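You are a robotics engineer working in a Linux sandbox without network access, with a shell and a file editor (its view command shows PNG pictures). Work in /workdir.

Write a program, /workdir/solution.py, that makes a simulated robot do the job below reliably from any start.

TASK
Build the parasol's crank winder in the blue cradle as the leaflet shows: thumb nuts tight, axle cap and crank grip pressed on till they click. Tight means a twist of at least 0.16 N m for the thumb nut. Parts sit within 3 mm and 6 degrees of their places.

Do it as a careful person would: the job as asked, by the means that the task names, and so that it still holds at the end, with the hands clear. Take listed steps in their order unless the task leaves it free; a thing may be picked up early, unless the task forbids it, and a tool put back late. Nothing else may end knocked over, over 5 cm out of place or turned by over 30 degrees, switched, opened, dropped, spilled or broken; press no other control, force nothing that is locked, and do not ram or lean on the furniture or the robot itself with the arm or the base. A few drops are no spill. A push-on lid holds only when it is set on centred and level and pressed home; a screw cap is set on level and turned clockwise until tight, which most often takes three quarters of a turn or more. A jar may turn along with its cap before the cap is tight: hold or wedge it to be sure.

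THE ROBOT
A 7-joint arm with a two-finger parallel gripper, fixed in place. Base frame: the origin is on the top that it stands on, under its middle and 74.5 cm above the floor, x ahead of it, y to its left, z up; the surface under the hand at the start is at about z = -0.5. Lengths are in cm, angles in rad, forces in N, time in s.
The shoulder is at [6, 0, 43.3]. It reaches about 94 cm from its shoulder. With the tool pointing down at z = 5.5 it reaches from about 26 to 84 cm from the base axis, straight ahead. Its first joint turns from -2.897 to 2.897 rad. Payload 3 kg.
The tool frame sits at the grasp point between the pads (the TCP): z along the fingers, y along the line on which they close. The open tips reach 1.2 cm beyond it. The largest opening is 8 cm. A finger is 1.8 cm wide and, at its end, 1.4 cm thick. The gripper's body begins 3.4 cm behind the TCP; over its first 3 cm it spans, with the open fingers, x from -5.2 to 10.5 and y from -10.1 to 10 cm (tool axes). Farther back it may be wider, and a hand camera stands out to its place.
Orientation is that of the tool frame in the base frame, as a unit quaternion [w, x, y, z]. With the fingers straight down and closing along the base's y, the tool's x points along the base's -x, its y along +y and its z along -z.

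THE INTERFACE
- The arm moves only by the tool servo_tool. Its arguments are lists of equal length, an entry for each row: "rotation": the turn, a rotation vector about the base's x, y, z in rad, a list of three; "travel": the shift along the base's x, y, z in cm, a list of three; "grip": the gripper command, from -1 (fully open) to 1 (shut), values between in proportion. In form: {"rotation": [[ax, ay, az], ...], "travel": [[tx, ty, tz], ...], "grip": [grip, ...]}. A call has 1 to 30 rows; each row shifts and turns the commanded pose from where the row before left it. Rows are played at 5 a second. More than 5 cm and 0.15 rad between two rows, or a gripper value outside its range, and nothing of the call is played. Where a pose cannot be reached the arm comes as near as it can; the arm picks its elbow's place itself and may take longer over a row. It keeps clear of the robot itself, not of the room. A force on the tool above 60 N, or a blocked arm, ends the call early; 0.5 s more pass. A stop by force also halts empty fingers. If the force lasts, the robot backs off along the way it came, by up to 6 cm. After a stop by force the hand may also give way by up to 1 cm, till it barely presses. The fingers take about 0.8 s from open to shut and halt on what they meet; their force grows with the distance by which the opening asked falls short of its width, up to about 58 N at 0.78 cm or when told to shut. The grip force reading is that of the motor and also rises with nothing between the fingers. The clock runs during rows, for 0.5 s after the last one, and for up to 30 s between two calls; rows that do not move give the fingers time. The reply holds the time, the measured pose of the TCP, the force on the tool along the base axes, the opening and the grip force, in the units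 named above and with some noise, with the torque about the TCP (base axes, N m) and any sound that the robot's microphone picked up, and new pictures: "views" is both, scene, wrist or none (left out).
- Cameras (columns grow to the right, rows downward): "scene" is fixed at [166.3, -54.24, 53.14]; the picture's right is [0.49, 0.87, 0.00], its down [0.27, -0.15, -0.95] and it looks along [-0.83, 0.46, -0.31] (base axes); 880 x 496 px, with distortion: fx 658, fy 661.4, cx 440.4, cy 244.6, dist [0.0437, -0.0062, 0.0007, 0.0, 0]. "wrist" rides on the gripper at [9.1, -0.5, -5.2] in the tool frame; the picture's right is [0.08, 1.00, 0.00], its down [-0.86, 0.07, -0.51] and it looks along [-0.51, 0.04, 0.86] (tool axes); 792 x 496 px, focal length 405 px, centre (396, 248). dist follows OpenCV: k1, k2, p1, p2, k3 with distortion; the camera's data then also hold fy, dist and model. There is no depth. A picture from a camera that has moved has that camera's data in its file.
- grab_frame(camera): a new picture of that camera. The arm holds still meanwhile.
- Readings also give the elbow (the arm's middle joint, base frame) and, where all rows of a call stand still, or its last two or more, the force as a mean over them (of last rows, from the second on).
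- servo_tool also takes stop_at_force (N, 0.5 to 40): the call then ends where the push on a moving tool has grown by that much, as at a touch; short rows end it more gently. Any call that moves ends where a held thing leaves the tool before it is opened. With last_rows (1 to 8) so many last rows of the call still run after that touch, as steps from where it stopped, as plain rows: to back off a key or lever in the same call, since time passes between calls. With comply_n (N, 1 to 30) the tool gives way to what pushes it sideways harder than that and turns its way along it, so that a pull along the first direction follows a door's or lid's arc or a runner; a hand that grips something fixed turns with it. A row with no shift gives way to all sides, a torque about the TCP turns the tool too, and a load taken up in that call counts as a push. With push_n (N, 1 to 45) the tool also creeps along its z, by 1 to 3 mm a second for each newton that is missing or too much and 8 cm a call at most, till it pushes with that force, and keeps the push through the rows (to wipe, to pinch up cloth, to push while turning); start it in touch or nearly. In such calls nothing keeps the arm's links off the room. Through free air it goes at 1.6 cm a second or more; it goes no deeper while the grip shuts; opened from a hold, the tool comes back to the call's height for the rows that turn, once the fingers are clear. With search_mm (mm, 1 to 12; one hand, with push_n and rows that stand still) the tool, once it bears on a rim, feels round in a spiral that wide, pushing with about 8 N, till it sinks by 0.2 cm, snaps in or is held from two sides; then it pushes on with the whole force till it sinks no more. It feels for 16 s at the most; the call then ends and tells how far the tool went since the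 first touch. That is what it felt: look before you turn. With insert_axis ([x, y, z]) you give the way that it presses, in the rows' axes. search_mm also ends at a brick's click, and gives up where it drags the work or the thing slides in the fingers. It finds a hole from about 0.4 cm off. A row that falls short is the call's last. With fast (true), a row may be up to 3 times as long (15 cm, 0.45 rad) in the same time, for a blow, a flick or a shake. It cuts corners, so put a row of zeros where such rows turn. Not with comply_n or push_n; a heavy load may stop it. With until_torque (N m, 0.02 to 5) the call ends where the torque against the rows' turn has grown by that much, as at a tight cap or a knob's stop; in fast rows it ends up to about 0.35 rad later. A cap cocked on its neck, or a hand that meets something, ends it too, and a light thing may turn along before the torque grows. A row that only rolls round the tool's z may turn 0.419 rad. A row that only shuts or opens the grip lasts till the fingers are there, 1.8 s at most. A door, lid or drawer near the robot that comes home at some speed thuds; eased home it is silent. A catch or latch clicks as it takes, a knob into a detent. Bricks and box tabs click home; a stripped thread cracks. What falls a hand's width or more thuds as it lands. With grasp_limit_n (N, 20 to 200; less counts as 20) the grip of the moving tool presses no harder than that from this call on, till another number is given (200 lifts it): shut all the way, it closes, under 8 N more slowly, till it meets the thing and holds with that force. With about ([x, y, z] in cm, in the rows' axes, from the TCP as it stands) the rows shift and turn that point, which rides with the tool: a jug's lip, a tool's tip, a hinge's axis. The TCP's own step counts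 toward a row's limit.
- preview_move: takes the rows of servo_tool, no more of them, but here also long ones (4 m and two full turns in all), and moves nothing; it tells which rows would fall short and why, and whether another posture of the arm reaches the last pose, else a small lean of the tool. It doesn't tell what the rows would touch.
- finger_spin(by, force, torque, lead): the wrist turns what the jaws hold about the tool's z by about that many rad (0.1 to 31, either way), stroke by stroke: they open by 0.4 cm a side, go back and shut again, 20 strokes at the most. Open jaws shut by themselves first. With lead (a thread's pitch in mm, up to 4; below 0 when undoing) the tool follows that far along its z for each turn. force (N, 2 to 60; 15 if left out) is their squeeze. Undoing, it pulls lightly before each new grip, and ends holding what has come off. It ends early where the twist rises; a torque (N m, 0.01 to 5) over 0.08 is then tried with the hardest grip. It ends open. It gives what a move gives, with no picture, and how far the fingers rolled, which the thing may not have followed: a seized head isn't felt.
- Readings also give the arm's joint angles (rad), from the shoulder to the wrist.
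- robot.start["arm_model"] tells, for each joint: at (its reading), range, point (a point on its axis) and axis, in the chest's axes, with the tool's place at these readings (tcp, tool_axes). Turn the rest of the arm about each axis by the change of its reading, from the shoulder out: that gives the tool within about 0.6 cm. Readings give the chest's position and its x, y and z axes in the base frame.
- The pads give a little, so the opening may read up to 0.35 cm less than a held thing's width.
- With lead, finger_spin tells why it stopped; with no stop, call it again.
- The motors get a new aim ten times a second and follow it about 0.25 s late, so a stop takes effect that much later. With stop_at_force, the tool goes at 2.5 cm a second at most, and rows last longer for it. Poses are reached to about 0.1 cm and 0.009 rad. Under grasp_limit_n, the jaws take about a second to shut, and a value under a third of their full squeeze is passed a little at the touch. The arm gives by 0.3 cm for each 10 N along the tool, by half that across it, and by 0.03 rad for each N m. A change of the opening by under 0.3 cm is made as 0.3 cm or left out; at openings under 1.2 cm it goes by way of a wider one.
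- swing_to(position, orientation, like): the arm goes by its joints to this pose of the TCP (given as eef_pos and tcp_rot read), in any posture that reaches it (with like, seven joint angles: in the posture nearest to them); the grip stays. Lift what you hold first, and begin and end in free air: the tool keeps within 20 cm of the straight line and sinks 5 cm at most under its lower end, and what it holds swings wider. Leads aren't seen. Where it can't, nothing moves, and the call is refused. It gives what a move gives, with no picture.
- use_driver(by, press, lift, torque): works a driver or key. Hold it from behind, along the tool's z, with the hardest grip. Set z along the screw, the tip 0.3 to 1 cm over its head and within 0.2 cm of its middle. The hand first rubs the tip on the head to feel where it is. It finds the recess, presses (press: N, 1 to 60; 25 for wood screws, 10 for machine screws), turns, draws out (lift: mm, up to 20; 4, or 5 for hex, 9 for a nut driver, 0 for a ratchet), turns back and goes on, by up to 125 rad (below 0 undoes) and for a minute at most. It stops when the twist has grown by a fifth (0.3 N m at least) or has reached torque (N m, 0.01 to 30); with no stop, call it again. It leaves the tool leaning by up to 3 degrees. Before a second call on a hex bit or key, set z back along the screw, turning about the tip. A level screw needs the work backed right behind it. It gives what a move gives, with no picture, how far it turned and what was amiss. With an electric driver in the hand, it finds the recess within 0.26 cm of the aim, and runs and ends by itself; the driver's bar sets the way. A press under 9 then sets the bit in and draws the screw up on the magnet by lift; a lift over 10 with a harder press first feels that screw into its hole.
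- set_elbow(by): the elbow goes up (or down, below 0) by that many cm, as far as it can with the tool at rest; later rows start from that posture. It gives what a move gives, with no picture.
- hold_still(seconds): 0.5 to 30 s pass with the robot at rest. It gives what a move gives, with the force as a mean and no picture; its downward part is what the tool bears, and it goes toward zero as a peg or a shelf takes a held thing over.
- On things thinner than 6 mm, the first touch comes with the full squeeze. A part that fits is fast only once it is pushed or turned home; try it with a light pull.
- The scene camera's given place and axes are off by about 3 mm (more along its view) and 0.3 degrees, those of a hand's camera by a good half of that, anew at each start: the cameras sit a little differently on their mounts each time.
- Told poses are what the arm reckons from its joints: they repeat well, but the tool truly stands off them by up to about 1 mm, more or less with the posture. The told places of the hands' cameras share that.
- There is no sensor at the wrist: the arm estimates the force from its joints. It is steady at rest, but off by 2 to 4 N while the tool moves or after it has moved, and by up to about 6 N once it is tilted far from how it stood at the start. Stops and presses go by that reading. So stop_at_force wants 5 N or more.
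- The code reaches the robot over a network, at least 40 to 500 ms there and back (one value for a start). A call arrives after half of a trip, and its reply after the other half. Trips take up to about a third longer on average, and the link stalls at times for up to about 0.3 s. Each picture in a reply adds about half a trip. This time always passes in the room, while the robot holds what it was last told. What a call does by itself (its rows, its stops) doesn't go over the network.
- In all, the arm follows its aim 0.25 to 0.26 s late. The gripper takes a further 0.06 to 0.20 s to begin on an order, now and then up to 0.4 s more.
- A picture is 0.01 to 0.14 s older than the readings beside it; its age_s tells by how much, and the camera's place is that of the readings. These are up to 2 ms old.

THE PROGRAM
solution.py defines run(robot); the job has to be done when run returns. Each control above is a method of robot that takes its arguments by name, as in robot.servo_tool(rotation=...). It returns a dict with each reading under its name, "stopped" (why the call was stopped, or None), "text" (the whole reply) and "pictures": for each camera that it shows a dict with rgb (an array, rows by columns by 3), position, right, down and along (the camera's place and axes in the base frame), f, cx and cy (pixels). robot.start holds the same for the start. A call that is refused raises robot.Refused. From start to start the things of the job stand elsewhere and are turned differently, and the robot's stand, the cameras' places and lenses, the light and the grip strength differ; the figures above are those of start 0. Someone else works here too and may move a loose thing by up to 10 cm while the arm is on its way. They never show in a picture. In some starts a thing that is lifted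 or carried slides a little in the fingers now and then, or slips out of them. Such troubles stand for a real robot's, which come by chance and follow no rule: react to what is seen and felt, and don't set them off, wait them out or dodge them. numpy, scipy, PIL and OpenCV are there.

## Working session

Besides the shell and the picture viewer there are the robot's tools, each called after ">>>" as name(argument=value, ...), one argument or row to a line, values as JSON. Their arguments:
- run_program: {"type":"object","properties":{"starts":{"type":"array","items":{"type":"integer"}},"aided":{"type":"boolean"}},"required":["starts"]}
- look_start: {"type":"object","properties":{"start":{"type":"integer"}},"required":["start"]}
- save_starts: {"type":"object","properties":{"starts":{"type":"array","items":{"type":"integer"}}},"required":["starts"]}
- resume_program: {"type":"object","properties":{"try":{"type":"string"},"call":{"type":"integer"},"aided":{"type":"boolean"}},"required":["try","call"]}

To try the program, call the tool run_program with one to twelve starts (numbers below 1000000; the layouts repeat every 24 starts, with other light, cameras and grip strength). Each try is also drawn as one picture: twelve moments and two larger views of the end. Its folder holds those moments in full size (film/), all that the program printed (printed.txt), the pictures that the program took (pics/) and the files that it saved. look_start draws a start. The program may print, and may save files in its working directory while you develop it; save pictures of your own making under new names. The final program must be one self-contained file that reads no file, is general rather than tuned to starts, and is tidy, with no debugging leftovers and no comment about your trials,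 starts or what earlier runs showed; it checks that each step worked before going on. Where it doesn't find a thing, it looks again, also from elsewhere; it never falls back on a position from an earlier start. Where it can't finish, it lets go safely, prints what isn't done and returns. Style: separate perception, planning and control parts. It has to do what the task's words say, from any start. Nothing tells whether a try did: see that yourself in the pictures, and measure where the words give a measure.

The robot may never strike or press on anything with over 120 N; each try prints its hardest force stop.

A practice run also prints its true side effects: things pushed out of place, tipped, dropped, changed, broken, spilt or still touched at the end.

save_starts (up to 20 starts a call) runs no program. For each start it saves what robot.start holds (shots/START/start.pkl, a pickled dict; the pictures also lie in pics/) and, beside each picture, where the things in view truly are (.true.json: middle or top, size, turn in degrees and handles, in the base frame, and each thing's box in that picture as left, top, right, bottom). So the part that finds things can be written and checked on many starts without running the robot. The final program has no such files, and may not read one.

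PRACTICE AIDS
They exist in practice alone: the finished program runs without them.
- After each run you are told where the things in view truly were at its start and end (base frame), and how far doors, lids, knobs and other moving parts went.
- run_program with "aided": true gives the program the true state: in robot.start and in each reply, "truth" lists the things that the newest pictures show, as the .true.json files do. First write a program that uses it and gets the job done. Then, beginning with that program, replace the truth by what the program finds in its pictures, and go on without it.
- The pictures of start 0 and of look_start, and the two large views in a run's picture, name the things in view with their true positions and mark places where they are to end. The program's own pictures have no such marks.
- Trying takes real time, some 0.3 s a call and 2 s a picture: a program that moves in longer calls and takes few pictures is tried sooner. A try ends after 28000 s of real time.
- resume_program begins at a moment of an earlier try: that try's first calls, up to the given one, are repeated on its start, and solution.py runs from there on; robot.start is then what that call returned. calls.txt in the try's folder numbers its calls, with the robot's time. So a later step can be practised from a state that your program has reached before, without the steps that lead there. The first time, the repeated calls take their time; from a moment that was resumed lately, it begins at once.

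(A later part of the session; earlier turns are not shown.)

```bash
cd /workdir && python3 dev/v58.py; grep -h -iE "swing|turn" runs/06[23]_start*/printed.txt | head; ls runs | tail -40; cat src/b_parts.py
```

```text
7214 1.059 crank [-1.1 -0.3 -0.5] grip [-0.9 -0.1 -1.8]
7216 0.926 crank [ 1.6  0.4 -0.8] grip [ 0.8 -0.2 -1.3]
7218 1.074 crank [ 1.8 -0.1 -0.2] grip [ 1.4  0.7 -1.7]
7220 1.066 crank [-0.1 -0.3 -0.8] grip [-0.2 -0.1 -2.2]
7221 1.029 crank [ 1.8 -0.9 -1. ] grip [ 0.6 -1.4 -1.9]
7223 1.0 crank [ 1.8 -1.3 -0.5] grip [ 1.3 -0.9 -2. ]
7201 1.074 crank [ 0.6 -0.7 -1.2] grip [ 0.2 -2.1 -1.7]
7204 1.066 crank [ 0.5  0.3 -0.8] grip [ 0.   1.3 -1.2]
7207 1.066 crank [ 1.7  0.7 -0.8] grip [ 1.4  1.2 -2.2]
7208 1.0 crank [ 2.4  0.  -0.5] grip [ 1.4 -0.7 -1. ]
7210 0.993 crank [ 2.8 -0.4 -1.1] grip [ 1.4 -1.3 -2.5]
7213 1.074 crank [ 1.5 -0.5 -1.2] grip [ 2.  -0.3 -1.7]
[[-0.3, -0.3, 0.0], [-0.1, -0.2, -0.1], [1.3, -0.2, -0.8], [0.2, -0.1, -0.1], [0.0, 0.2, -0.1], [-0.0, -0.2, 0.9], [0.8, -0.3, -1.8]]
[[0.7, 0.6, 0.4], [0.8, 0.6, 0.4], [1.1, 0.6, 0.3], [0.4, 0.4, 0.3], [0.4, 0.3, 0.3], [0.8, 0.6, 0.3], [0.8, 1.0, 0.4]]
052_start2401
052_start2403
052_start2405
052_start2406
052_start2408
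052_start2410
053_start2401
053_start2410
053_start372
053_start377
054_start2412
054_start2413
054_start2415
054_start2417
054_start2419
054_start2422
055_start2401
056_start2401
057_start2401
058_start2401
059_start4800
059_start4802
059_start4804
059_start4807
059_start4809
059_start4811
060_start4804
061_start4804
062_start7214
062_start7216
062_start7218
062_start7220
062_start7221
062_start7223
063_start7201
063_start7204
063_start7207
063_start7208
063_start7210
063_start7213
# ======================================================================================
# Drawings of the parts, at nominal size; each stands on z = 0 as it does in the winder
# ======================================================================================

PLATE_TOP = 0.8
AXLE_AT, PAWL_AT, STUDS_AT = (-0.6, 0.0), (3.0, 0.9), ((-5.6, 0.0), (5.6, 0.0))
CRANK_THROW = 5.2
BLOCK_FLOOR, AXLE_PIVOT = 0.4 * UP, 1.1 * UP  # where the axle stands in its block, and what it leans about there
LEAFLET_LEAN = 30 * DEG


def arc(radius, start, end, at=(0, 0), count=36):
    angles = np.linspace(start, end, count)
    return np.c_[np.cos(angles), np.sin(angles)] * radius + at


def bore(radius, mouth, z0, z1, at=(0, 0)):
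    return lathe([(radius, z0), (radius, z1 - mouth + radius), (mouth, z1)], at, hole=True)


def socket(radius, depth):
    return lathe([(radius + 0.12, 0), (radius, 0.12), (radius, depth)], hole=True)


def pin(radius, z0, z1, at=(0, 0)):
    return lathe([(radius, z0), (radius, z1 - 0.1), (radius - 0.1, z1)], at)


def hex_hole(height):
    return hexagon([(1.1, 0), (1.1, height)], hole=True)


def slab(x, y, height, bevel=0.09):
    return Solid([(rectangle(d - x, x - d, d - y, y - d), z) for d, z in ((bevel, 0), (0, bevel), (0, height))])


def cradle_stop(x0, x1, y0, y1, ramp):
    """A block whose inner side slopes back by `ramp` (x, y) toward its top."""
    foot, top = rectangle(x0, x1, y0, y1), rectangle(x0 + ramp[0], x1, y0 + ramp[1], y1)
    return [Solid([(side * foot, PLATE_TOP), (side * foot, 1.52), (side * top, 1.95)]) for side in (1, -1)]


def leaflet_panel(x0, x1, up0, up1, proud=0.02, steps=2):
    """A rectangle on the leaflet, given across and up its leaning face."""
    return Solid([(rectangle(x0, x1, y, y + 0.1), 0.45 + up * np.cos(LEAFLET_LEAN))
                  for up in np.linspace(up0, up1, steps) for y in [up * np.sin(LEAFLET_LEAN) - proud]])


@lru_cache(maxsize=8)
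def jaws(opening):
    """The gripper's fingers at an opening, in the tool frame."""
    tip = [(0.875, -0.65)] + [(0.435 + 0.44 * np.cos(a), 0.67 + 0.44 * np.sin(a)) for a in np.arange(5) * 20 * DEG]
    pieces = [[(rectangle(-x, x, y0, y1), z) for x, z in tip] for y0, y1 in ((0.02, 0.975), (0.975, 1.47))]
    pieces.append([(rectangle(-1.13, 1.13, 1.89, 2.69), -2.7), (rectangle(-0.88, 0.88, 0.85, 1.6), -0.65)])
    return Shape(*[Solid([(side * (outline + (0, opening / 2)), z) for outline, z in piece])
                   for piece in pieces for side in (1, -1)])


CRADLE = Shape(
    slab(9.5, 5.49, PLATE_TOP),
    *cradle_stop(3.92, 5.7, 2.88, 3.66, (0, 0.28)), *cradle_stop(-5.7, -3.92, 2.88, 3.66, (0, 0.28)),
    *cradle_stop(6.88, 7.66, -1.39, 1.39, (0.28, 0)),
    *[lathe([(0.39, PLATE_TOP), (0.39, PLATE_TOP + 0.1)], (x, y)) for x in (-8.62, 8.62) for y in (-4.61, 4.61)],
    folds=2, paint="blue")
CASE = Shape(
    slab(6.8, 2.8, 1.4), prism(rectangle(-6.49, 6.49, -2.49, 2.49), 0.6, 1.4, hole=True),
    lathe([(1.35, 0.6), (1.35, 1.4)], AXLE_AT), bore(0.925, 1.045, 0.6, 1.4, AXLE_AT),
    *[lathe([(0.555, 0.6), (0.555, 5.1)], at) for at in STUDS_AT], *[pin(0.295, 5.1, 6.5, at) for at in STUDS_AT],
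    prism(rectangle(2.12, 4.09, -1.1, 1.79), 0.6, 3.61), pin(0.295, 3.61, 4.76, PAWL_AT),
    *[lathe([(0.17, 3.61), (0.17, 4.19)], (x, -0.7)) for x in (2.4, 3.6)],
    paint="green")
HOOD = Shape(
    prism(rectangle(-6.8, 6.8, -2.8, 2.8), 0, 4.0), prism(rectangle(-6.5, 6.5, -2.5, 2.5), 0, 3.7, hole=True),
    lathe([(1.395, 4.0), (1.395, 4.9)], AXLE_AT), bore(0.92, 1.04, 3.7, 4.9, AXLE_AT),
    *[lathe([(0.39, 3.7), (0.39, 4.0)], at, hole=True) for at in STUDS_AT],
    prism([(1.5, -0.28), (2.85, -0.28), (2.85, -0.91), (4.1, 0), (2.85, 0.91), (2.85, 0.28), (1.5, 0.28)], 3.8, 4.01),
    paint="green")
BUSH = Shape(
    lathe([(0.78, 0), (0.9, 0.12), (0.9, 0.8), (1.25, 0.8), (1.25, 1.4)]), bore(0.635, 0.735, 0, 1.4),
    folds=0, paint="brass")
AXLE = Shape(hexagon([(1.04, 0), (1.04, 6.98), (0.84, 7.15)]), pin(0.4, 7.1, 8.2), folds=6, paint="pale")
BLOCK = Shape(
    prism(rectangle(-3, 3, -2.5, 2.5), 0, 2.6), lathe([(0.68, 0.4), (0.68, 2.6)], hole=True),
    folds=2, reversible=True, paint="wood")
SPOOL = Shape(
    lathe([(2.0, 0), (2.0, 0.25), (1.85, 0.25), (1.85, 1.35), (2.0, 1.35), (2.0, 1.6)]), hex_hole(1.6),
    folds=6, reversible=True, paint="black")
RATCHET = Shape(
    prism([r * heading((30 * k + lead) * DEG)[:2] for k in range(12) for r, lead in ((1.805, -3), (1.515, 0))], 0, 0.7),
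    lathe([(1.1, 0.7), (1.1, 1.3)]), hex_hole(1.3), folds=6, paint="pale")
PAWL = Shape(
    prism(np.r_[arc(0.76, -1.2, np.pi + 1.2), [(-0.275, -1.99), (0.275, -1.99)]], 0, 1.1),
    prism([(-1.84, 0.09), (-1.84, -0.09), (-0.6, -0.43), (-0.6, 0.43)], 0, 0.68), bore(0.325, 0.45, 0, 1.1),
    paint="red")
NUT = Shape(
    lathe([(1.05, 0), (1.11, 0.06), (1.11, 1.23), (1.04, 1.3)]), bore(0.33, 0.455, 0, 1.3),
    folds=0, reversible=True, paint="black")
CRANK = Shape(
    prism(np.r_[arc(1.255, 0.66, 2 * np.pi - 0.66), arc(0.7, -np.pi / 2, np.pi / 2, (5.23, 0), 12)], 0, 1.0),
    pin(0.35, 1.0, 2.8, (CRANK_THROW, 0)), hex_hole(1.0), paint="pale")
CAP = Shape(lathe([(0.97, 0), (1.0, 0.03), (1.0, 1.16), (0.69, 1.48)]), socket(0.41, 1.0), folds=0, paint="red")
GRIP = Shape(
    lathe([(0.79, 0), (0.89, 0.1), (0.915, 1.75), (1.19, 2.65), (1.19, 3.1), (0.79, 3.5)]),
    socket(0.36, 1.9), folds=0, paint="black")
LEAFLET = Shape(
    leaflet_panel(-20.03, 20.03, 0, 28.65, proud=0, steps=30),
    leaflet_panel(8.2, 18.56, 1.33, 7.32), leaflet_panel(9.7, 17.08, 2.83, 5.81), cell=0.2)
```

```bash
cd /workdir && cat src/g_control.py src/h_job.py; cat dev/build.py; ls dev
```

```text
# ======================================================================================
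# Control
# ======================================================================================


class Arm:
    """Drives the tool through poses and keeps its latest readings."""

    STILL = np.zeros(3), np.zeros(3)
    ROLL = 0.4  # the turn of one row that only rolls the tool
    GIVE = np.array([0.015, 0.015, 0.03])  # cm for each N, with the tool pointing down
    EMPTY = 0.25  # shut fingers that hold something are open by more than this

    def __init__(self, robot):
        self.robot = robot
        self.mount = Mount()
        self.held = None  # the body in the fingers, in the tool frame
        self.held_width = 0.0  # the opening at which it was taken
        self.clicked = False
        self._read(robot.start)
        self.aim = self.pose
        self.width = self.opening
        self.camera = self.pose.inv @ self.look().told

    def _read(self, reply):
        w, x, y, z = reply["tcp_rot"]
        self.pose = Pose(Rotation.from_quat([x, y, z, w]).as_matrix(), reply["eef_pos"])
        self.opening, self.joints = reply["opening"], np.array(reply["joint angles"])
        self.force, self.torque = np.array(reply["contact_force"]), reply["wrist_torque"][2]
        self.clicked |= any(sound in str(reply.get("heard")) for sound in ("snap", "click"))
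        return reply

    @property
    def twisted(self):
        """Whether the elbow has drifted to one side, or the wrist has turned over."""
        return abs(self.joints[2]) > 0.5 or abs(self.joints[4]) > 1.6

    @property
    def cramped(self):
        """Whether the wrist has turned over so far that its joints leave it little freedom."""
        return abs(self.joints[4]) > 2.3

    @property
    def hold_lost(self):
        """Whether what is held has slid so far that the fingers have closed on a thinner place."""
        return self.opening < self.held_width - 0.15

    @property
    def load(self):
        """What the fingers hold, in the base frame, as a list."""
        return [self.held.moved_to(self.pose @ self.held.pose)] if self.held else []

    @property
    def hull(self):
        """Points all over the hand and what it holds, in the tool frame."""
        load = [self.held(self.held.shape.bulk), self.held(self.held.shape.edges[::3, 0])] if self.held else []
        return np.concatenate([hand_points(max(self.opening, self.width)), *load])

    def _subdivide(self, poses, stride):
        """The way from the commanded pose through these poses, in steps that fit into one row each."""
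        steps = []
        for a, b in zip([self.aim, *poses], poses):
            shift, turn = a.step_to(b)
            count = int(max(np.linalg.norm(shift) / stride, np.linalg.norm(turn) / 0.145)) + 1
            steps += [a.shifted(shift * k / count).turned(turn * k / count) for k in range(1, count + 1)]
        return steps

    def _rows(self, poses):
        return [a.step_to(b) for a, b in zip([self.aim, *poses], poses)]

    def _arguments(self, rows, widths=None):
        widths = np.full(len(rows), self.width) if widths is None else np.array(widths)
        return dict(travel=[shift.tolist() for shift, _ in rows], rotation=[turn.tolist() for _, turn in rows],
                    grip=np.clip(1 - 2 * widths / FULL_OPENING, -1, 1).tolist())

    def reaches(self, poses):
        """Whether the robot's own check finds all of these poses in reach, one after the other."""
        rows = self._rows(poses[::-1][::len(poses) // 30 + 1][::-1])
        return "would fall short" not in self.robot.preview_move(**self._arguments(rows))["text"]

    def follow(self, poses, stride=4.5, **options):
        """Moves through the poses, by at most `stride` in each row; gives why it was stopped, or None."""
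        stopped = None
        while poses and not stopped:
            poses = self._subdivide(poses, stride)
            leg, poses = poses[:30], poses[30:]
            reply = self._read(self.robot.servo_tool(**self._arguments(self._rows(leg)), **options))
            stopped, fell_short = reply["stopped"], "out of reach" in reply["text"]
            self.aim = self.pose if stopped or fell_short else leg[-1]
            if fell_short and np.linalg.norm(self.pose.step_to(leg[-1]), axis=1) @ (1, 10) > 0.7:
                stopped = stopped or "out of reach"
        if self.held and ("left the tool" in str(stopped) or self.opening < self.EMPTY):
            raise Trouble("it slipped out of the fingers")
        return stopped

    def move(self, poses, gently=False):
        """Moves through poses where nothing should be in the way; `gently` is slow, and stops at a touch."""
        stopped = self.follow(poses, 0.5, stop_at_force=14) if gently else self.follow(poses)
        if stopped:
            raise Trouble(f"a move ended early ({stopped.split(';')[0]})")

    def feel(self, pose, force):
        """Creeps toward a pose until the tool is there or is pushed back with this force, then eases off."""
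        self.follow([pose], 0.2, stop_at_force=force)
        if np.linalg.norm(self.aim.t - self.pose.t) > 0.3:
            self.follow([self.pose])

    def feel_for_hole(self):
        self.follow([self.aim] * 2, push_n=10, search_mm=3, insert_axis=[0, 0, -1])
        self.aim = self.pose

    def push_down(self, home):
        """Pushes straight down, harder and harder, till something clicks or the tool sinks no more; then eases off.

        At the height `home`, a light push is enough to tell that it sinks no more.
        """
        start, rest, push = self.aim, self.force, np.zeros(3)
        for _ in range(14):
            height = self.pose.t[2]
            stopped = self.follow([self.aim.shifted(self.GIVE * np.maximum(push - 53 * UP, -11))], 0.06)
            push = self.force - rest
            note("push", push[2], height - self.pose.t[2], push[:2], self.clicked)
            firm = push[2] > (18 if self.pose.t[2] < home + 0.05 else 48)
            if stopped or self.clicked or (firm and self.pose.t[2] > height - 0.03):
                break
        self.follow([Pose(start.R, [*start.t[:2], self.pose.t[2] + 0.3])], 0.15)

    def settle(self, pose, within=0.03, tries=4):
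        """Nudges the tool until its measured pose is the one asked."""
        if np.linalg.norm(self.aim.step_to(pose)) > 0.01:
            self.follow([pose])
        for _ in range(tries):
            shift, turn = self.pose.step_to(pose)
            if np.linalg.norm(shift * (1, 1, 0.5)) < within and np.linalg.norm(turn) < 0.006:
                break
            self.follow([self.aim.shifted(0.6 * shift).turned(0.6 * turn)])
        self.aim = pose

    def raise_elbow(self):
        self._read(self.robot.set_elbow(by=30))

    def untwist(self, bearing, roll):
        """Swings the arm into the posture with upper arm and forearm in one upright plane; needs free air."""
        _, pitch, twist, elbow, wrist, bend, _ = self.joints
        like = np.array([bearing, pitch * np.cos(twist), 0, elbow, 0, bend * np.cos(wrist), roll]).tolist()
        x, y, z, w = Rotation.from_matrix(self.aim.R).as_quat().tolist()
        with contextlib.suppress(self.robot.Refused):
            self._read(self.robot.swing_to(position=self.aim.t.tolist(), orientation=[w, x, y, z], like=like))
            self.aim = self.pose

    def set_width(self, width):
        """Opens or shuts the fingers, with their full force; gives the opening."""
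        self.width = min(width, FULL_OPENING)
        self._read(self.robot.servo_tool(**self._arguments([self.STILL]), grasp_limit_n=200))
        return self.opening

    def twirl(self, rolls, advance):
        """One quick clockwise stroke on a free-running nut, with a grip so light that it slips when the nut seats."""
        forth, back = ([(np.zeros(3), self.aim.axis * self.ROLL * way)] * rolls for way in (1, -1))
        rows = [self.STILL, (self.aim.axis * advance, np.zeros(3)), *forth, self.STILL, *back]
        widths = [0] * (rolls + 2) + [self.width] * (rolls + 1)
        stopped = self._read(self.robot.servo_tool(**self._arguments(rows, widths), grasp_limit_n=20))["stopped"]
        self.aim = self.pose if stopped else self.aim @ Pose.at(z=advance)
        if stopped:
            raise Trouble(f"a stroke was {stopped}")

    def tighten(self, torque):
        """One slow clockwise stroke with the hardest grip, till a nut resists with about this torque.

        Gives the torque that the nut then bears at rest: what the reading loses as the fingers let go.
        """
        start, width = self.aim, self.width
        self.set_width(0)
        self.follow([start @ Pose.at(yaw=angle) for angle in np.linspace(0.1, 2.8, 28)], until_torque=torque)
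        self.follow([self.aim @ Pose.at(yaw=0.06)] * 3)
        loaded = self.torque
        self.set_width(width)
        borne = loaded - self.torque
        note("tighten", (start.inv @ self.pose).yaw, borne)
        self.move([start])
        return borne

    def look(self):
        """A wrist picture."""
        picture = self.robot.grab_frame(camera="wrist")["pictures"]["wrist"]
        return View(picture, self.mount, self.pose, [Body(jaws(round(self.opening, 1)), self.pose), *self.load])

    def look_from_afar(self):
        """A picture of the fixed camera."""
        return View(self.robot.grab_frame(camera="scene")["pictures"]["scene"], Mount())
# ======================================================================================
# The job: looking about
# ======================================================================================

SEARCH_ORDER = (HOOD, CASE, BLOCK, BUSH, CAP, PAWL, SPOOL, GRIP, NUT, RATCHET, CRANK, AXLE)


class Scout:
    """Moves the hand about the table without touching anything, and keeps the scene up to date."""

    def __init__(self, robot):
        self.arm, self.planner, self.scene = Arm(robot), GraspPlanner(robot.start), Scene()
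        self.places = []  # there is table between these points
        self.last_seen = None  # where a thing was that has since gone missing
        self._relief = None, None

    def relief(self, but=()):
        bodies = self.scene.bodies(but)
        if self._relief[0] != bodies:
            self._relief = bodies, Relief(self.scene.table, bodies)
        return self._relief[1]

    def go(self, goal):
        """Takes the tool to a pose by a clear route, slowly where that is tight; gives whether there was one."""
        arm, planner, relief, hull = self.arm, self.planner, self.relief(), self.arm.hull
        low = planner.low_routes(arm.aim, goal, relief, hull, arm.held(arm.held.shape.bulk)) if arm.held else ()
        high = planner.routes(arm.aim, goal, relief, hull)
        for route in itertools.chain(itertools.islice(low, 3), itertools.islice(high, 10)):
            if arm.reaches(route):
                tight = relief.clearance(np.array([pose(hull) for pose in [arm.aim, *route]])) < 1
                for gently, leg in itertools.groupby(zip(tight[:-1] | tight[1:], route), key=lambda pair: pair[0]):
                    arm.move([pose for _, pose in leg], gently)
                self.keep_posture()
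                return True
        return False

    def in_free_air(self):
        return self.relief().clearance(self.arm.pose(self.arm.hull) + 8 * cone(-UP, 50 * DEG)[:, None]).min() > 0

    def keep_posture(self):
        """Keeps the elbow up, as the routes are planned for, where there is room to do so."""
        arm = self.arm
        if arm.twisted and self.relief().clearance(arm.pose(arm.hull) - 3 * UP) > 0:
            arm.raise_elbow()
            if arm.twisted and self.in_free_air():
                bearing, _, _, turn = self.planner.kinematics.unroll(arm.aim)[:4]
                arm.untwist(bearing, np.pi - turn)

    def creep_up(self):
        """Raises the hand bit by bit, as far as the joints let it each time, till the posture can be mended."""
        arm = self.arm
        for _ in range(30):
            if self.in_free_air() or arm.pose.t[2] > self.scene.table + 25:
                break
            arm.follow([arm.pose.shifted(2 * UP)], stop_at_force=14)
        self.keep_posture()

    def travel(self, goal):
        self.travel_to_any([goal])

    def travel_to_any(self, goals):
        """Takes the tool to the first of these poses that a route leads to; gives that pose."""
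        for k, goal in enumerate(goals):
            if self.go(goal) or (k == 0 and self.withdraw() and self.go(goal)):
                return goal
        raise Trouble("no clear route was found")

    def withdraw(self):
        """Lifts the hand well clear of everything; gives whether it got there."""
        kinematics = self.planner.kinematics
        bearing = kinematics.polar(self.arm.aim.t)[0]
        rests = [kinematics.roll_up([bearing, radius, self.scene.table + height, np.pi, 0, 0])
                 for height in (30, 18) for radius in (40, 32, 50)]
        if not self.arm.cramped and any(map(self.go, rests)):
            return True
        self.creep_up()
        return any(map(self.go, rests))

    def look_at(self, point, distance, avoid=(), side=None, **wishes):
        """A wrist picture of a point, or None if there is no place to take it from."""
        arm = self.arm
        side = np.arctan2(arm.aim.R[1, 0], arm.aim.R[0, 0]) if side is None else side
        poses = self.planner.viewpoints(point, distance, arm.camera, self.relief(), arm.hull, side, avoid, **wishes)
        return arm.look() if any(self.go(pose) for pose in itertools.islice(poses, 8)) else None

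    def look_around(self, point, distance, count, views=(), **wishes):
        """Adds pictures of a point from other sides to those given, until there are `count`."""
        views = list(views)
        for _ in range(count - len(views)):
            view = self.look_at(point, distance, [view.pose.t for view in views], **wishes)
            views += [view] if view else []
        return views

    def look_closely(self, body):
        """Pictures of a thing from two sides, with the fingers wide open."""
        self.arm.width = FULL_OPENING
        return self.look_around(body.middle, 12 + 1.2 * body.radius, 2, lowest=6)

    def overview(self):
        """Finds the cradle and the leaflet from high above; gives the pictures taken."""
        arm, scene, kinematics = self.arm, self.scene, self.planner.kinematics
        afar = arm.look_from_afar()
        hints = [kinematics.polar(pose.t) for pose, _, _ in blue_patches(afar, scene.table + PLATE_TOP)]
        for bearing in [b for b, radius in hints if 25 < radius < 80] + [0, 0.9, -0.9, 1.8, -1.8]:
            poses = [kinematics.roll_up([bearing + 0.3 * k, 36, 42, np.pi + 0.25 * k, 0, 0]) for k in (-1, 0, 1)]
            views = [arm.look() for pose in poses if self.go(pose)]
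            if views:
                seat_camera(views, sideways=True)
                cradle = find_cradle(views, scene.table)
                leaflet = cradle and find_leaflet([*views, afar], cradle)
                if leaflet:
                    scene.cradle, scene.leaflet = cradle, leaflet
                    return views
        raise Trouble("the cradle and the leaflet were not found")

    def circle_cradle(self):
        """Looks at the cradle from close by and from all round; gives the pictures."""
        scene = self.scene
        bearing = self.planner.kinematics.polar(scene.cradle.middle)[0]
        stations = ((90, 22, 35), (135, 30, 15), (180, 22, 35), (270, 22, 35), (360, 22, 35))
        views = [self.look_at(scene.cradle.middle, distance, side=bearing + side * DEG, lowest=14, slant=slant * DEG)
                 for side, distance, slant in stations]
        views = [view for view in views if view]
        scene.cradle = find_cradle(views, TABLE_GUESS) or scene.cradle
        scene.leaflet = refine_leaflet(scene.leaflet, views)
        return views

    def measure_cradle(self, views):
        """Fixes the cradle's exact place, with its y axis toward the leaflet, and the camera's seat."""
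        scene = self.scene
        cradle = calibrate(scene.cradle, views)
        note("cradle", 1.0, cradle.pose.t, cradle.scale, pp(self.arm.mount.error))
        flipped = cradle.pose.R[:, 0] @ scene.leaflet.pose.R[:, 0] < 0
        scene.cradle = cradle.moved_to(cradle.pose @ Pose.at(yaw=np.pi * flipped))
        scene.leaflet = refine_leaflet(scene.leaflet, views)

    def possible(self, points):
        """Which points a part could lie at: on the table, at whose back the leaflet stands, and in reach."""
        leaflet = self.scene.leaflet
        radius = np.linalg.norm((points - self.planner.kinematics.shoulder)[..., :2], axis=-1)
        across, depth, _ = np.moveaxis(leaflet.pose.inv(points), -1, 0)
        on_table = (depth < 15) & (depth > -58) & (np.abs(across) < 60)
        off_leaflet = (depth < -1) | (np.abs(across) > LEAFLET.high[0] * leaflet.scale + 1)
        off_platform = ((points < Relief.PLATFORM.low) | (points > Relief.PLATFORM.high))[..., :2].any(-1)
        return (radius < 92) & on_table & off_leaflet & off_platform

    def scan(self, centre, reach, sample):
        """Pictures that between them show the table round a point; `sample` is any wrist picture."""
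        marks = np.arange(-reach, reach + 1, 3.0)
        points = np.array([(centre[0] + x, centre[1] + y, self.scene.table) for x in marks for y in marks
                           if np.hypot(x, y) <= reach])
        points = points[self.possible(points) & (self.relief().clearance(points[:, None] + 2.5 * UP) > 0)]
        poses = self.planner.tour(points, sample, self.relief(), self.arm.hull, self.arm.aim)
        return [self.arm.look() for pose in poses if self.go(pose)]

    def missing(self):
        """The shapes of which fewer are known than the job has."""
        wanted = [BLOCK] + [step.shape for step in STEPS]
        known = [body.shape for body in self.scene.bodies() + self.arm.load]
        return [shape for shape in SEARCH_ORDER for _ in range(wanted.count(shape) - known.count(shape))]

    def search(self, views, centre, reach, kind=Search):
        """Adds the missing things that these views show; gives whether all are known now."""
        scene = self.scene
        search = kind(views, scene, centre, reach, self.possible)
        for shape in self.missing():
            stands = [Body(AXLE, block.pose.shifted(BLOCK_FLOOR * block.scale), block.scale)
                      for block in scene.loose if block.shape is BLOCK and shape is AXLE]
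            fit = None if any(map(scene.admits, stands)) else search.find(shape)
            note("search", kind.__name__, nm(shape), fit and (fit.score, pp(fit.body.pose)) or len(stands) or None)
            scene.loose += [fit.body] if fit else filter(scene.admits, stands)
        return not self.missing()

    def survey(self):
        """Finds the cradle and all the parts round it."""
        views = self.overview()
        views += self.circle_cradle()
        centre = self.scene.cradle.middle
        views += self.scan(centre, 50, views[0])
        self.measure_cradle(views)
        if not self.search(views, centre, 60):
            views += self.scan(centre, 70, views[0])
            if not self.search(views, centre, 80):
                self.search(views, centre, 14, FallenSearch)
        self.places = self.scene.table_outline()
        return True

    def seek(self):
        """Looks for what is missing: round the place where it was last seen, then farther and farther off."""
        centre = self.scene.cradle.middle
        near, self.last_seen = centre if self.last_seen is None else np.r_[self.last_seen[:2], centre[2]], None
        if not self.missing():
            return
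        self.arm.width = FULL_OPENING
        views = self.look_around(near, 27, 3, lowest=14)
        if views and (self.search(views, near, 25) or self.search(views, near, 14, FallenSearch)):
            return
        views += [self.arm.look()]
        views += self.scan(near, 30, views[-1])
        if self.search(views, near, 40):
            return
        if self.search(self.look_around(centre, 22, 4, lowest=12) or views, centre, 14, FallenSearch):
            return
        if not self.search(views + self.scan(centre, 70, views[-1]), centre, 80):
            self.scene.mirages = []

    def forget(self, *bodies):
        for body in bodies:
            note("forget", nm(body.shape))
            self.scene.loose.remove(body)
            self.last_seen = body.middle

    def notice_moves(self, view):
        """Forgets the loose things that a picture should show but doesn't."""
        for body in list(self.scene.loose):
            others = self.scene.around(body)
            shown = view.shows(body(body.shape.bulk), [*others, *view.blockers]).mean()
            if (shown > 0.8 and view.pixel_size(body.middle) < 0.09 and paint_share(body, [view], others) < 0.1
                    and Fit(body, [view], LYING, others).support < 0.35):
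                self.forget(body)

    def locate(self, shape):
        """A loose part, measured from close by, and the pictures that show it."""
        scene = self.scene
        if self.last_seen is not None or all(body.shape is not shape for body in scene.loose):
            self.seek()
        body = next((body for body in reversed(scene.loose) if body.shape is shape), None)
        if not body:
            raise Trouble("it was not found")
        views = self.look_closely(body)
        block = next((b for b in scene.loose if b.shape is BLOCK and flat_distance(b.middle, body.middle) < 1), None)
        if views and block and shape is AXLE:
            block = scene.replace(block, measure(block, views, scene.around(block)).body)
            fit, least, doubted = measure_axle(block, views, scene.around(body)), 0.22, [block, body]
        else:
            fit, doubted = views and measure(body, views, scene.around(body)), [body]
            least = 0.27 if shape.paint == "pale" else 0.33
        note("measure", *(fit and (fit.score, fit.support, "moved", (fit.body.middle - body.middle).round(2), "tilt", fit.body.tilt / DEG, "low", fit.body.lowest - scene.table)))
        if not fit or fit.score < least:
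            self.forget(*doubted)
            scene.mirages.append(body)
            raise Trouble("it is not where it was seen")
        body = scene.replace(body, fit.body)
        for view in views:
            self.notice_moves(view)
        if self.last_seen is not None:
            raise Trouble("something near it has moved")
        return body, views

    def refresh(self, shape, views):
        """Measures a part of the winder, or the cradle, anew."""
        body = self.scene.fixed(shape)
        play = dict(turn=0.02 * len(views), tilt=0.02) if shape is CRANK else dict(turn=0.005)
        freedom = leeway(shift=0.04 * len(views), height=0.02 * len(views), **play)
        options = dict(others=self.scene.around(body), tolerances=(4, 3, 2, 1.2, 0.8, 0.6))
        fit = Fit(body, views, freedom, **options)
        if shape is CRANK and (len(views) > 1 or fit.support < 0.35):
            swung = [body.moved_to(body.pose.turned(UP * turn * DEG)) for turn in range(-15, 16, 3)]
            fit = best_fit(swung, views, freedom, **options)
        note("  host", nm(shape), fit.support, fit.count, pp(body.pose.inv @ fit.body.pose))
        if fit.support > 0.35:
            self.scene.replace(body, fit.body)
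import glob,sys
parts=[open(f).read().rstrip('\n') for f in sorted(glob.glob('/workdir/src/*.py'))]
s='\n\n\n'.join(parts)+'\n'
for f in sys.argv[1:]:
    if '=' in f: s+='\n'+f+'\n'
    elif ':' in f: s+='\nBASE='+f.split(':')[1]+'\nSTATE='+open('/workdir/runs/%s/state_%s.txt'%tuple(f.split(':'))).read()+'\n'
    else: s+='\n\n'+open(f'/workdir/dev/{f}.py').read()
compile(s,'solution.py','exec')
open('/workdir/solution.py','w').write(s)
base0.py
brief
build.py
c1.py
c2.py
c3.py
c4.py
c5.py
c6.py
calib.pkl
crops.py
d1.py
d2.py
d3.py
d4.py
d5.py
d6.py
d7.py
dbg.py
dev_aim.py
dims.py
e1.py
e2.py
e3.py
e4.py
e5.py
e6.py
e7.py
e8.py
e9.py
e_tmp.py
ed.py
final.py
final_v1.py
final_v2.py
final_v3.py
job0.py
layouts.pkl
lg
lib.py
mc.py
mont.py
mounts.pkl
off.py
params.py
plan_all.py
q.py
rec.py
rect.py
resurvey.py
src_old
src_v1
stats.py
survey0.py
t1.py
t_near.py
t_press.py
v1.py
v10.py
v11.py
v12.py
v13.py
v14.py
v2.py
v20.py
v21.py
v22.py
v23.py
v24.py
v25.py
v26.py
v3.py
v30.py
v31.py
v32.py
v33.py
v34.py
v35.py
v36.py
v37.py
v38.py
v39.py
v4.py
v40.py
v41.py
v42.py
v43.py
v44.py
v45.py
v46.py
v47.py
v5.py
v50.py
v51.py
v52.py
v53.py
v54.py
v55.py
v56.py
v57.py
v58.py
v6.py
v7.py
v8.py
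v9.py
x1.py
```

>>> run_program(
  starts=[9600,9602,9603,9605,9606,9609],
)

```text
start 9600: the program ran to its end; ended at 1077 s after 714 calls; force stops 0; side effects: none; picture: runs/064_start9600/film.png
truly, at the start (base frame, cm): green winder case middle [85.3, -0.9, 2.8], turned -65.0 degrees; brass bush middle [34.5, 18.6, 0.2], turned 53.0 degrees; hex axle middle [75.0, 16.3, 4.0], turned -59.0 degrees; cord spool middle [51.2, 1.6, 0.3], turned 104.0 degrees; ratchet wheel middle [39.9, 28.4, 0.1], turned 32.0 degrees; red pawl middle [37.5, 9.7, 0.0], turned 21.0 degrees; green hood middle [58.5, 25.3, 1.9], turned 148.0 degrees; brass bush middle [31.0, 37.0, 0.2], turned 158.0 degrees; crank arm middle [63.5, -0.2, 0.9], turned -163.0 degrees; thumb nut middle [70.4, 0.4, 0.1], turned -105.0 degrees; thumb nut middle [85.8, 24.0, 0.1], turned 89.0 degrees; red axle cap middle [56.1, 0.4, 0.2], turned -128.0 degrees; crank grip middle [45.6, 17.3, 0.6], turned -98.0 degrees
truly, at the end (base frame, cm): green winder case middle [57.7, 12.3, 3.6], turned -3.0 degrees; green hood middle [57.7, 12.2, 4.2], turned -3.0 degrees; brass bush middle [57.1, 12.2, 6.5], turned 158.0 degrees; crank arm middle [59.5, 12.1, 8.6], turned -3.0 degrees; thumb nut middle [63.3, 12.0, 6.4], turned -49.0 degrees; thumb nut middle [52.1, 12.5, 6.4], turned -50.0 degrees; red axle cap middle [57.1, 12.2, 9.1], turned -133.0 degrees; crank grip middle [62.4, 12.0, 9.8], turned -71.0 degrees; wooden axle block middle [75.0, 16.3, 0.8], turned -28.0 degrees; leaflet middle [60.9, 42.5, 12.1], turned -2.0 degrees
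case: it slipped out of the fingers
lower bush: it is not where it was seen
first thumb nut: it is tight, at 0.40 N m
second thumb nut: it is tight, at 0.48 N m
axle cap: it has clicked
crank grip: it has clicked
The winder is built.

start 9602: the program ran to its end; ended at 1082 s after 716 calls; force stops 0; side effects: none; picture: runs/064_start9602/film.png
truly, at the start (base frame, cm): green winder case middle [4.3, -31.2, 2.6], turned 19.0 degrees; brass bush middle [33.1, -42.8, 0.0], turned 83.0 degrees; hex axle middle [14.4, -64.9, 3.8], turned -177.0 degrees; cord spool middle [37.6, -29.1, 0.1], turned 128.0 degrees; ratchet wheel middle [29.6, -50.3, 0.0], turned 85.0 degrees; red pawl middle [6.1, -48.4, -0.2], turned -68.0 degrees; green hood middle [18.5, -80.4, 1.8], turned -111.0 degrees; brass bush middle [29.0, -61.2, 0.0], turned -109.0 degrees; crank arm middle [-2.9, -62.3, 0.7], turned -94.0 degrees; thumb nut middle [30.3, -55.2, 0.0], turned 102.0 degrees; thumb nut middle [18.5, -24.3, 0.0], turned -132.0 degrees; red axle cap middle [6.2, -38.0, 0.1], turned 145.0 degrees; crank grip middle [27.6, -45.9, 0.4], turned -130.0 degrees; leaflet middle [47.7, -56.9, 13.2], turned -98.0 degrees
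truly, at the end (base frame, cm): green winder case middle [18.1, -47.0, 3.4], turned -99.0 degrees; brass bush middle [18.2, -46.4, 6.4], turned -9.0 degrees; green hood middle [18.1, -47.0, 4.0], turned -98.0 degrees; crank arm middle [17.8, -48.9, 8.4], turned -99.0 degrees; thumb nut middle [17.3, -52.6, 6.2], turned -117.0 degrees; thumb nut middle [19.0, -41.4, 6.2], turned 5.0 degrees; red axle cap middle [18.2, -46.4, 8.9], turned 45.0 degrees; crank grip middle [17.4, -51.7, 9.7], turned -92.0 degrees; wooden axle block middle [14.4, -64.9, 0.6], turned -113.0 degrees; leaflet middle [47.7, -56.9, 13.2], turned -98.0 degrees
case: something has moved
first thumb nut: it is tight, at 0.50 N m
second thumb nut: it is tight, at 0.30 N m
upper bush: it slipped out of the fingers
axle cap: it has clicked
crank grip: it has clicked
The winder is built.

start 9603: the program ran to its end; ended at 1405 s after 741 calls; force stops 1, the hardest at 60 N; side effects: none; picture: runs/064_start9603/film.png
truly, at the start (base frame, cm): green winder case middle [41.9, -18.8, 2.8], turned 141.0 degrees; brass bush middle [51.3, 42.5, 0.2], turned 44.0 degrees; hex axle middle [44.7, 0.4, 4.0], turned 67.0 degrees; cord spool middle [23.9, 13.4, 0.3], turned 167.0 degrees; ratchet wheel middle [62.2, 44.8, 0.2], turned -62.0 degrees; red pawl middle [37.4, 34.9, 0.1], turned 14.0 degrees; green hood middle [74.0, 43.7, 2.0], turned -174.0 degrees; brass bush middle [56.4, 17.3, 0.2], turned 122.0 degrees; crank arm middle [32.8, 30.7, 0.9], turned 36.0 degrees; thumb nut middle [40.6, 45.7, 0.2], turned -96.0 degrees; thumb nut middle [27.7, 22.3, 0.2], turned -150.0 degrees; red axle cap middle [65.2, 34.0, 0.3], turned -76.0 degrees; crank grip middle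 [49.5, 35.8, 0.6], turned -161.0 degrees; wooden axle block middle [44.7, 0.4, 0.8], turned -139.0 degrees; leaflet middle [71.1, 2.9, 13.8], turned -126.0 degrees
truly, at the end (base frame, cm): green winder case middle [47.1, 20.5, 3.6], turned -126.0 degrees; green hood middle [47.1, 20.6, 4.2], turned -127.0 degrees; brass bush middle [47.5, 21.1, 6.5], turned -4.0 degrees; crank arm middle [46.0, 19.2, 8.6], turned -129.0 degrees; thumb nut middle [43.8, 16.0, 6.4], turned 131.0 degrees; thumb nut middle [50.4, 25.1, 6.4], turned 75.0 degrees; red axle cap middle [47.5, 21.1, 9.1], turned 162.0 degrees; crank grip middle [44.2, 17.0, 9.9], turned -168.0 degrees; wooden axle block middle [52.2, 3.3, 0.8], turned -101.0 degrees; leaflet middle [71.1, 2.9, 13.8], turned -126.0 degrees
case: it slipped out of the fingers
axle: a move ended early (stopped in row 13: the force on the tool passed its limit at 60 N (the readings are from after the stop))
first thumb nut: it is tight, at 0.41 N m
second thumb nut: it is tight, at 0.40 N m
axle cap: it has clicked
crank grip: it slipped out of the fingers
crank grip: something near it has moved
crank grip: it has clicked
The winder is built.

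start 9605: the program ran to its end; ended at 1157 s after 687 calls; force stops 0; side effects: none; picture: runs/064_start9605/film.png
truly, at the start (base frame, cm): green winder case middle [69.4, -46.2, 2.9], turned 54.0 degrees; brass bush middle [46.0, -30.8, 0.2], turned -15.0 degrees; hex axle middle [64.1, -24.5, 4.3], turned 171.0 degrees; cord spool middle [48.7, -43.2, 0.3], turned 60.0 degrees; ratchet wheel middle [32.5, -0.2, 0.1], turned -145.0 degrees; red pawl middle [32.1, -28.5, 0.0], turned 124.0 degrees; green hood middle [32.3, -14.0, 2.0], turned 63.0 degrees; brass bush middle [49.8, -3.8, 0.2], turned -83.0 degrees; crank arm middle [56.0, -39.7, 0.9], turned -115.0 degrees; thumb nut middle [26.3, 1.0, 0.1], turned -108.0 degrees; thumb nut middle [43.3, 14.9, 0.1], turned -178.0 degrees; red axle cap middle [37.8, 1.8, 0.2], turned 77.0 degrees; crank grip middle [56.3, -8.2, 0.6], turned 152.0 degrees; leaflet middle [70.5, 2.3, 13.7], turned -47.0 degrees
truly, at the end (base frame, cm): green winder case middle [48.6, -18.0, 3.8], turned -47.0 degrees; brass bush middle [48.1, -17.6, 7.0], turned -56.0 degrees; green hood middle [48.5, -18.1, 4.4], turned -47.0 degrees; crank arm middle [50.0, -19.7, 9.1], turned -48.0 degrees; thumb nut middle [44.5, -13.5, 6.8], turned -64.0 degrees; thumb nut middle [52.7, -22.4, 6.8], turned -146.0 degrees; red axle cap middle [48.2, -17.7, 9.7], turned 22.0 degrees; crank grip middle [52.0, -21.9, 10.5], turned -116.0 degrees; wooden axle block middle [64.2, -24.5, 0.8], turned -76.0 degrees; leaflet middle [70.5, 2.3, 13.7], turned -47.0 degrees
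first thumb nut: it is tight, at 0.45 N m
second thumb nut: it is tight, at 0.23 N m
axle cap: it has clicked
crank grip: it has clicked
The winder is built.

start 9606: the program ran to its end; ended at 1111 s after 689 calls; force stops 0; side effects: none; picture: runs/064_start9606/film.png
truly, at the start (base frame, cm): green winder case middle [15.7, 33.4, 2.4], turned 26.0 degrees; brass bush middle [40.3, 10.5, -0.2], turned -112.0 degrees; hex axle middle [66.2, 33.5, 3.7], turned 58.0 degrees; cord spool middle [38.4, 34.0, -0.1], turned 167.0 degrees; ratchet wheel middle [37.4, 0.8, -0.2], turned -125.0 degrees; red pawl middle [59.4, 12.8, -0.3], turned 165.0 degrees; green hood middle [84.3, 19.3, 1.6], turned -179.0 degrees; brass bush middle [71.5, 13.3, -0.2], turned -167.0 degrees; crank arm middle [52.8, 16.3, 0.5], turned -4.0 degrees; thumb nut middle [32.2, 23.2, -0.2], turned 129.0 degrees; thumb nut middle [66.3, 25.5, -0.2], turned 28.0 degrees; red axle cap middle [21.2, 9.6, -0.1], turned -7.0 degrees; crank grip middle [52.2, 34.7, 0.2], turned -27.0 degrees; leaflet middle [50.2, 55.7, 13.0], turned 3.0 degrees
truly, at the end (base frame, cm): green winder case middle [49.7, 25.3, 3.2], turned 2.0 degrees; brass bush middle [49.2, 25.3, 6.2], turned -118.0 degrees; green hood middle [49.8, 25.2, 3.8], turned 2.0 degrees; crank arm middle [51.7, 25.4, 8.2], turned 3.0 degrees; thumb nut middle [55.3, 25.5, 6.0], turned 118.0 degrees; thumb nut middle [44.1, 25.2, 6.0], turned 10.0 degrees; red axle cap middle [49.2, 25.3, 8.7], turned 106.0 degrees; crank grip middle [54.6, 25.5, 9.5], turned -67.0 degrees; wooden axle block middle [66.2, 33.5, 0.4], turned 2.0 degrees; leaflet middle [50.2, 55.7, 13.0], turned 3.0 degrees
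case: something near it has moved
first thumb nut: it is tight, at 0.47 N m
second thumb nut: it is tight, at 0.24 N m
axle cap: it has clicked
crank grip: it has clicked
The winder is built.

start 9609: the program ran to its end; ended at 1156 s after 653 calls; force stops 0; side effects: none; picture: runs/064_start9609/film.png
truly, at the start (base frame, cm): green winder case middle [22.7, 43.2, 2.3], turned 140.0 degrees; brass bush middle [35.2, 6.8, -0.2], turned -122.0 degrees; hex axle middle [75.0, 13.5, 3.5], turned -166.0 degrees; cord spool middle [70.5, -9.8, -0.1], turned -106.0 degrees; ratchet wheel middle [41.7, 4.7, -0.2], turned 143.0 degrees; red pawl middle [36.7, 29.7, -0.3], turned 9.0 degrees; green hood middle [87.9, 5.6, 1.5], turned -10.0 degrees; brass bush middle [87.5, 14.3, -0.2], turned -98.0 degrees; crank arm middle [46.8, 27.0, 0.5], turned 112.0 degrees; thumb nut middle [40.7, 29.0, -0.2], turned -51.0 degrees; thumb nut middle [40.6, 14.0, -0.2], turned -125.0 degrees; red axle cap middle [62.3, 24.3, -0.1], turned -5.0 degrees; crank grip middle [43.4, 18.0, 0.2], turned 120.0 degrees; leaflet middle [66.8, 42.4, 12.4], turned -13.0 degrees; wooden axle block middle [75.0, 13.5, 0.4], turned -23.0 degrees
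truly, at the end (base frame, cm): green winder case middle [56.6, 13.2, 3.1], turned -12.0 degrees; green hood middle [56.6, 13.2, 3.7], turned -12.0 degrees; brass bush middle [56.1, 13.3, 6.0], turned -96.0 degrees; crank arm middle [58.5, 12.7, 7.9], turned -13.0 degrees; thumb nut middle [51.3, 14.3, 5.8], turned -126.0 degrees; thumb nut middle [62.0, 12.0, 5.8], turned 158.0 degrees; red axle cap middle [56.1, 13.3, 8.4], turned -22.0 degrees; crank grip middle [61.1, 12.1, 9.1], turned -19.0 degrees; wooden axle block middle [75.0, 13.6, 0.4], turned -23.0 degrees; leaflet middle [66.8, 42.4, 12.4], turned -13.0 degrees
first thumb nut: it is tight, at 0.31 N m
second thumb nut: it is tight, at 0.25 N m
upper bush: it slipped out of the fingers
axle cap: it has clicked
crank grip: it has clicked
The winder is built.
```

View /workdir/runs/064_start9603/film.png

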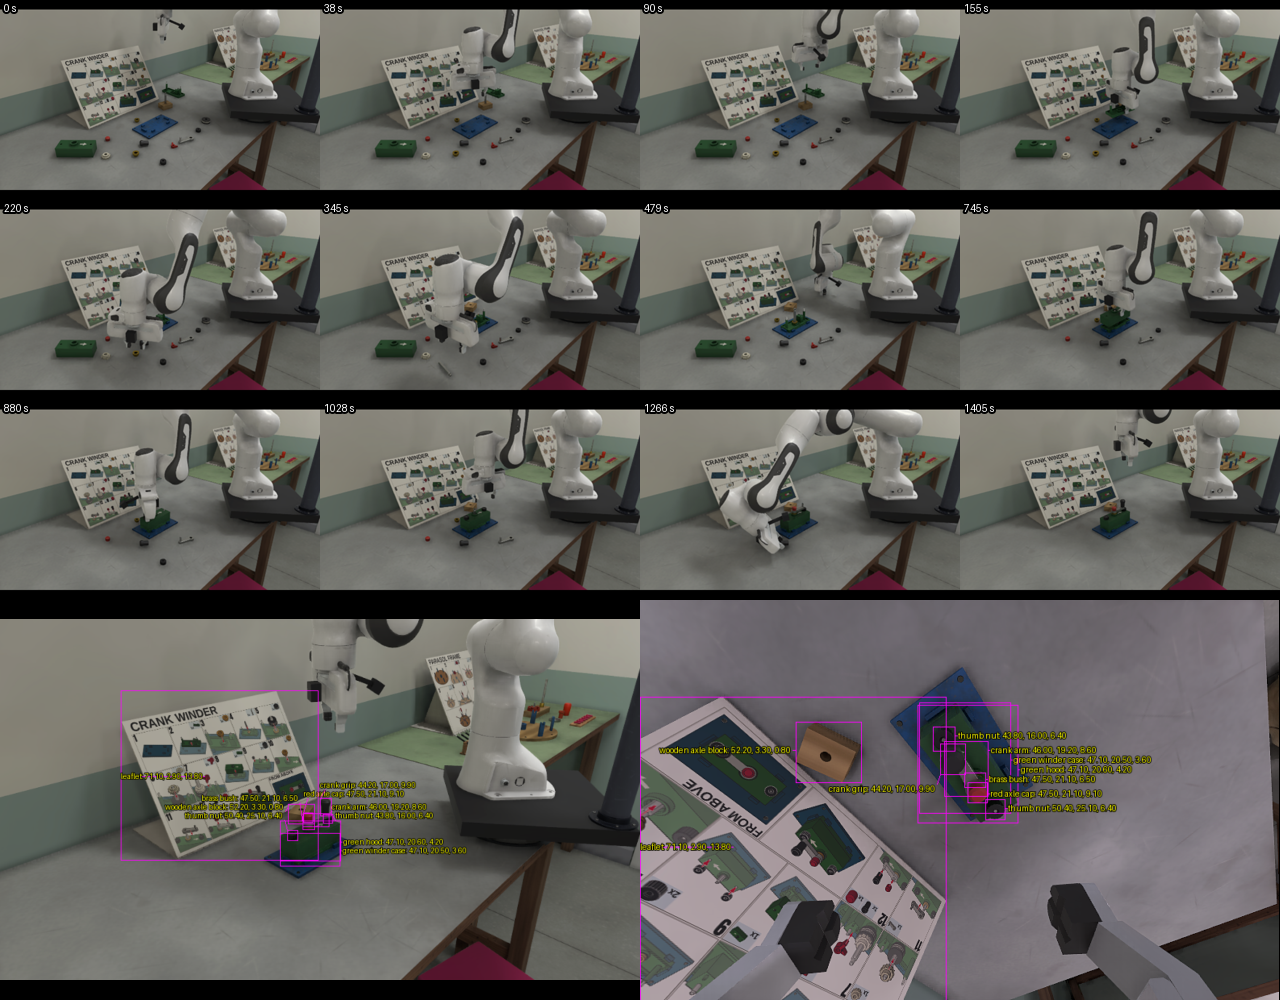

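```bash
cd /workdir/runs/064_start9603 && ls; ls pics | head -150 | grep png | tr '\n' ' '; echo; grep -n -iE "60 N|limit at" calls.txt | cut -c1-300; sed -n 60,200p calls.txt | cut -c1-150
```

```text
calls.txt
film
film.png
pics
printed.txt
solution.py
000_scene.png 000_wrist.png 001_wrist.png 002_scene.png 005_wrist.png 009_wrist.png 012_wrist.png 016_wrist.png 020_wrist.png 024_wrist.png 027_wrist.png 033_wrist.png 037_wrist.png 043_wrist.png 047_wrist.png 051_wrist.png 054_wrist.png 058_wrist.png 061_wrist.png 065_wrist.png 069_wrist.png 075_wrist.png 079_wrist.png 083_wrist.png 089_wrist.png 099_wrist.png 109_wrist.png 113_wrist.png 116_wrist.png 119_wrist.png 123_wrist.png 126_wrist.png 130_wrist.png 136_wrist.png 141_wrist.png 151_wrist.png 174_wrist.png 177_wrist.png 181_wrist.png 184_wrist.png 190_wrist.png 215_wrist.png 218_wrist.png 223_wrist.png 233_wrist.png 236_wrist.png 249_wrist.png 253_wrist.png 256_wrist.png 259_wrist.png 266_wrist.png 280_wrist.png 283_wrist.png 288_wrist.png 297_wrist.png 309_wrist.png 312_wrist.png 315_wrist.png 318_wrist.png 323_wrist.png 334_wrist.png 349_wrist.png 352_wrist.png 355_wrist.png 358_wrist.png 365_wrist.png 374_wrist.png 386_wrist.png 389_wrist.png 392_wrist.png 395_wrist.png 401_wrist.png 417_wrist.png 420_wrist.png 427_wrist.png 
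60 101.1 s swing_to
61 101.5 s grab_frame
62 123.1 s preview_move
63 125.1 s servo_tool
64 125.5 s grab_frame
65 126.3 s preview_move
66 129.7 s servo_tool
67 130.2 s grab_frame
68 135.9 s preview_move
69 136.4 s preview_move
70 136.9 s preview_move
71 138.8 s servo_tool
72 139.3 s grab_frame
73 141.8 s servo_tool
74 143.2 s servo_tool
75 145.3 s servo_tool
76 145.9 s preview_move
77 147.6 s servo_tool
78 154.6 s servo_tool
79 156.7 s servo_tool
80 157.1 s grab_frame
81 159.3 s servo_tool
82 160.4 s servo_tool
83 161.7 s servo_tool
84 162.8 s servo_tool
85 163.6 s servo_tool
86 164.8 s servo_tool
87 165.4 s preview_move
88 167.4 s servo_tool
89 167.9 s grab_frame
90 168.7 s preview_move
91 172.5 s servo_tool
92 172.9 s grab_frame
93 174.3 s preview_move
94 175.5 s servo_tool
95 176.0 s grab_frame
96 176.8 s preview_move
97 180.5 s servo_tool
98 181.0 s grab_frame
99 187.1 s preview_move
100 188.2 s servo_tool
101 188.7 s grab_frame
102 189.4 s preview_move
103 193.2 s servo_tool
104 193.6 s grab_frame
105 195.3 s preview_move
106 198.5 s servo_tool
107 198.9 s grab_frame
108 199.7 s preview_move
109 206.7 s servo_tool
110 209.0 s servo_tool
111 210.7 s set_elbow
112 211.2 s grab_frame
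113 213.4 s preview_move
114 214.0 s preview_move
115 214.5 s preview_move
116 219.6 s servo_tool
117 220.2 s grab_frame
118 222.5 s servo_tool
119 223.7 s servo_tool
120 224.9 s servo_tool
121 226.4 s servo_tool
122 227.8 s servo_tool
123 228.3 s preview_move
124 234.5 s servo_tool
125 234.9 s grab_frame
126 236.7 s servo_tool
127 239.2 s servo_tool
128 241.6 s servo_tool
129 243.4 s servo_tool
130 245.0 s servo_tool
131 245.5 s preview_move
132 246.7 s servo_tool
133 248.1 s servo_tool
134 249.4 s servo_tool
135 250.6 s servo_tool
136 251.7 s servo_tool
137 252.9 s servo_tool
138 255.0 s servo_tool
139 257.2 s servo_tool
140 259.3 s servo_tool
141 261.5 s servo_tool
142 264.1 s servo_tool
143 265.4 s servo_tool
144 265.9 s preview_move
145 267.9 s servo_tool
146 268.3 s grab_frame
147 269.1 s preview_move
148 274.9 s servo_tool
149 275.3 s grab_frame
150 276.7 s preview_move
151 279.7 s servo_tool
152 280.1 s grab_frame
153 280.9 s preview_move
154 284.1 s servo_tool
155 284.5 s grab_frame
156 287.7 s preview_move
157 288.1 s preview_move
158 288.7 s preview_move
159 293.5 s servo_tool
160 294.0 s grab_frame
161 297.1 s servo_tool
162 298.2 s servo_tool
163 299.6 s servo_tool
164 301.2 s servo_tool
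165 301.9 s preview_move
166 304.7 s servo_tool
167 308.0 s servo_tool
168 309.2 s servo_tool
169 310.3 s preview_move
170 317.4 s servo_tool
171 321.9 s servo_tool
172 324.6 s servo_tool
173 326.0 s servo_tool
174 327.9 s servo_tool
175 328.5 s preview_move
176 330.2 s servo_tool
177 335.8 s servo_tool
178 337.3 s set_elbow
179 339.8 s swing_to
180 340.4 s preview_move
181 344.9 s servo_tool
182 345.4 s grab_frame
183 346.2 s preview_move
184 349.8 s servo_tool
185 350.2 s grab_frame
186 352.3 s preview_move
187 352.7 s preview_move
188 353.3 s preview_move
189 360.0 s servo_tool
190 360.5 s grab_frame
191 362.8 s servo_tool
192 364.0 s servo_tool
193 365.1 s servo_tool
194 366.7 s servo_tool
195 368.2 s servo_tool
196 368.8 s preview_move
197 375.8 s servo_tool
198 377.7 s servo_tool
199 378.2 s grab_frame
200 379.5 s preview_move
```

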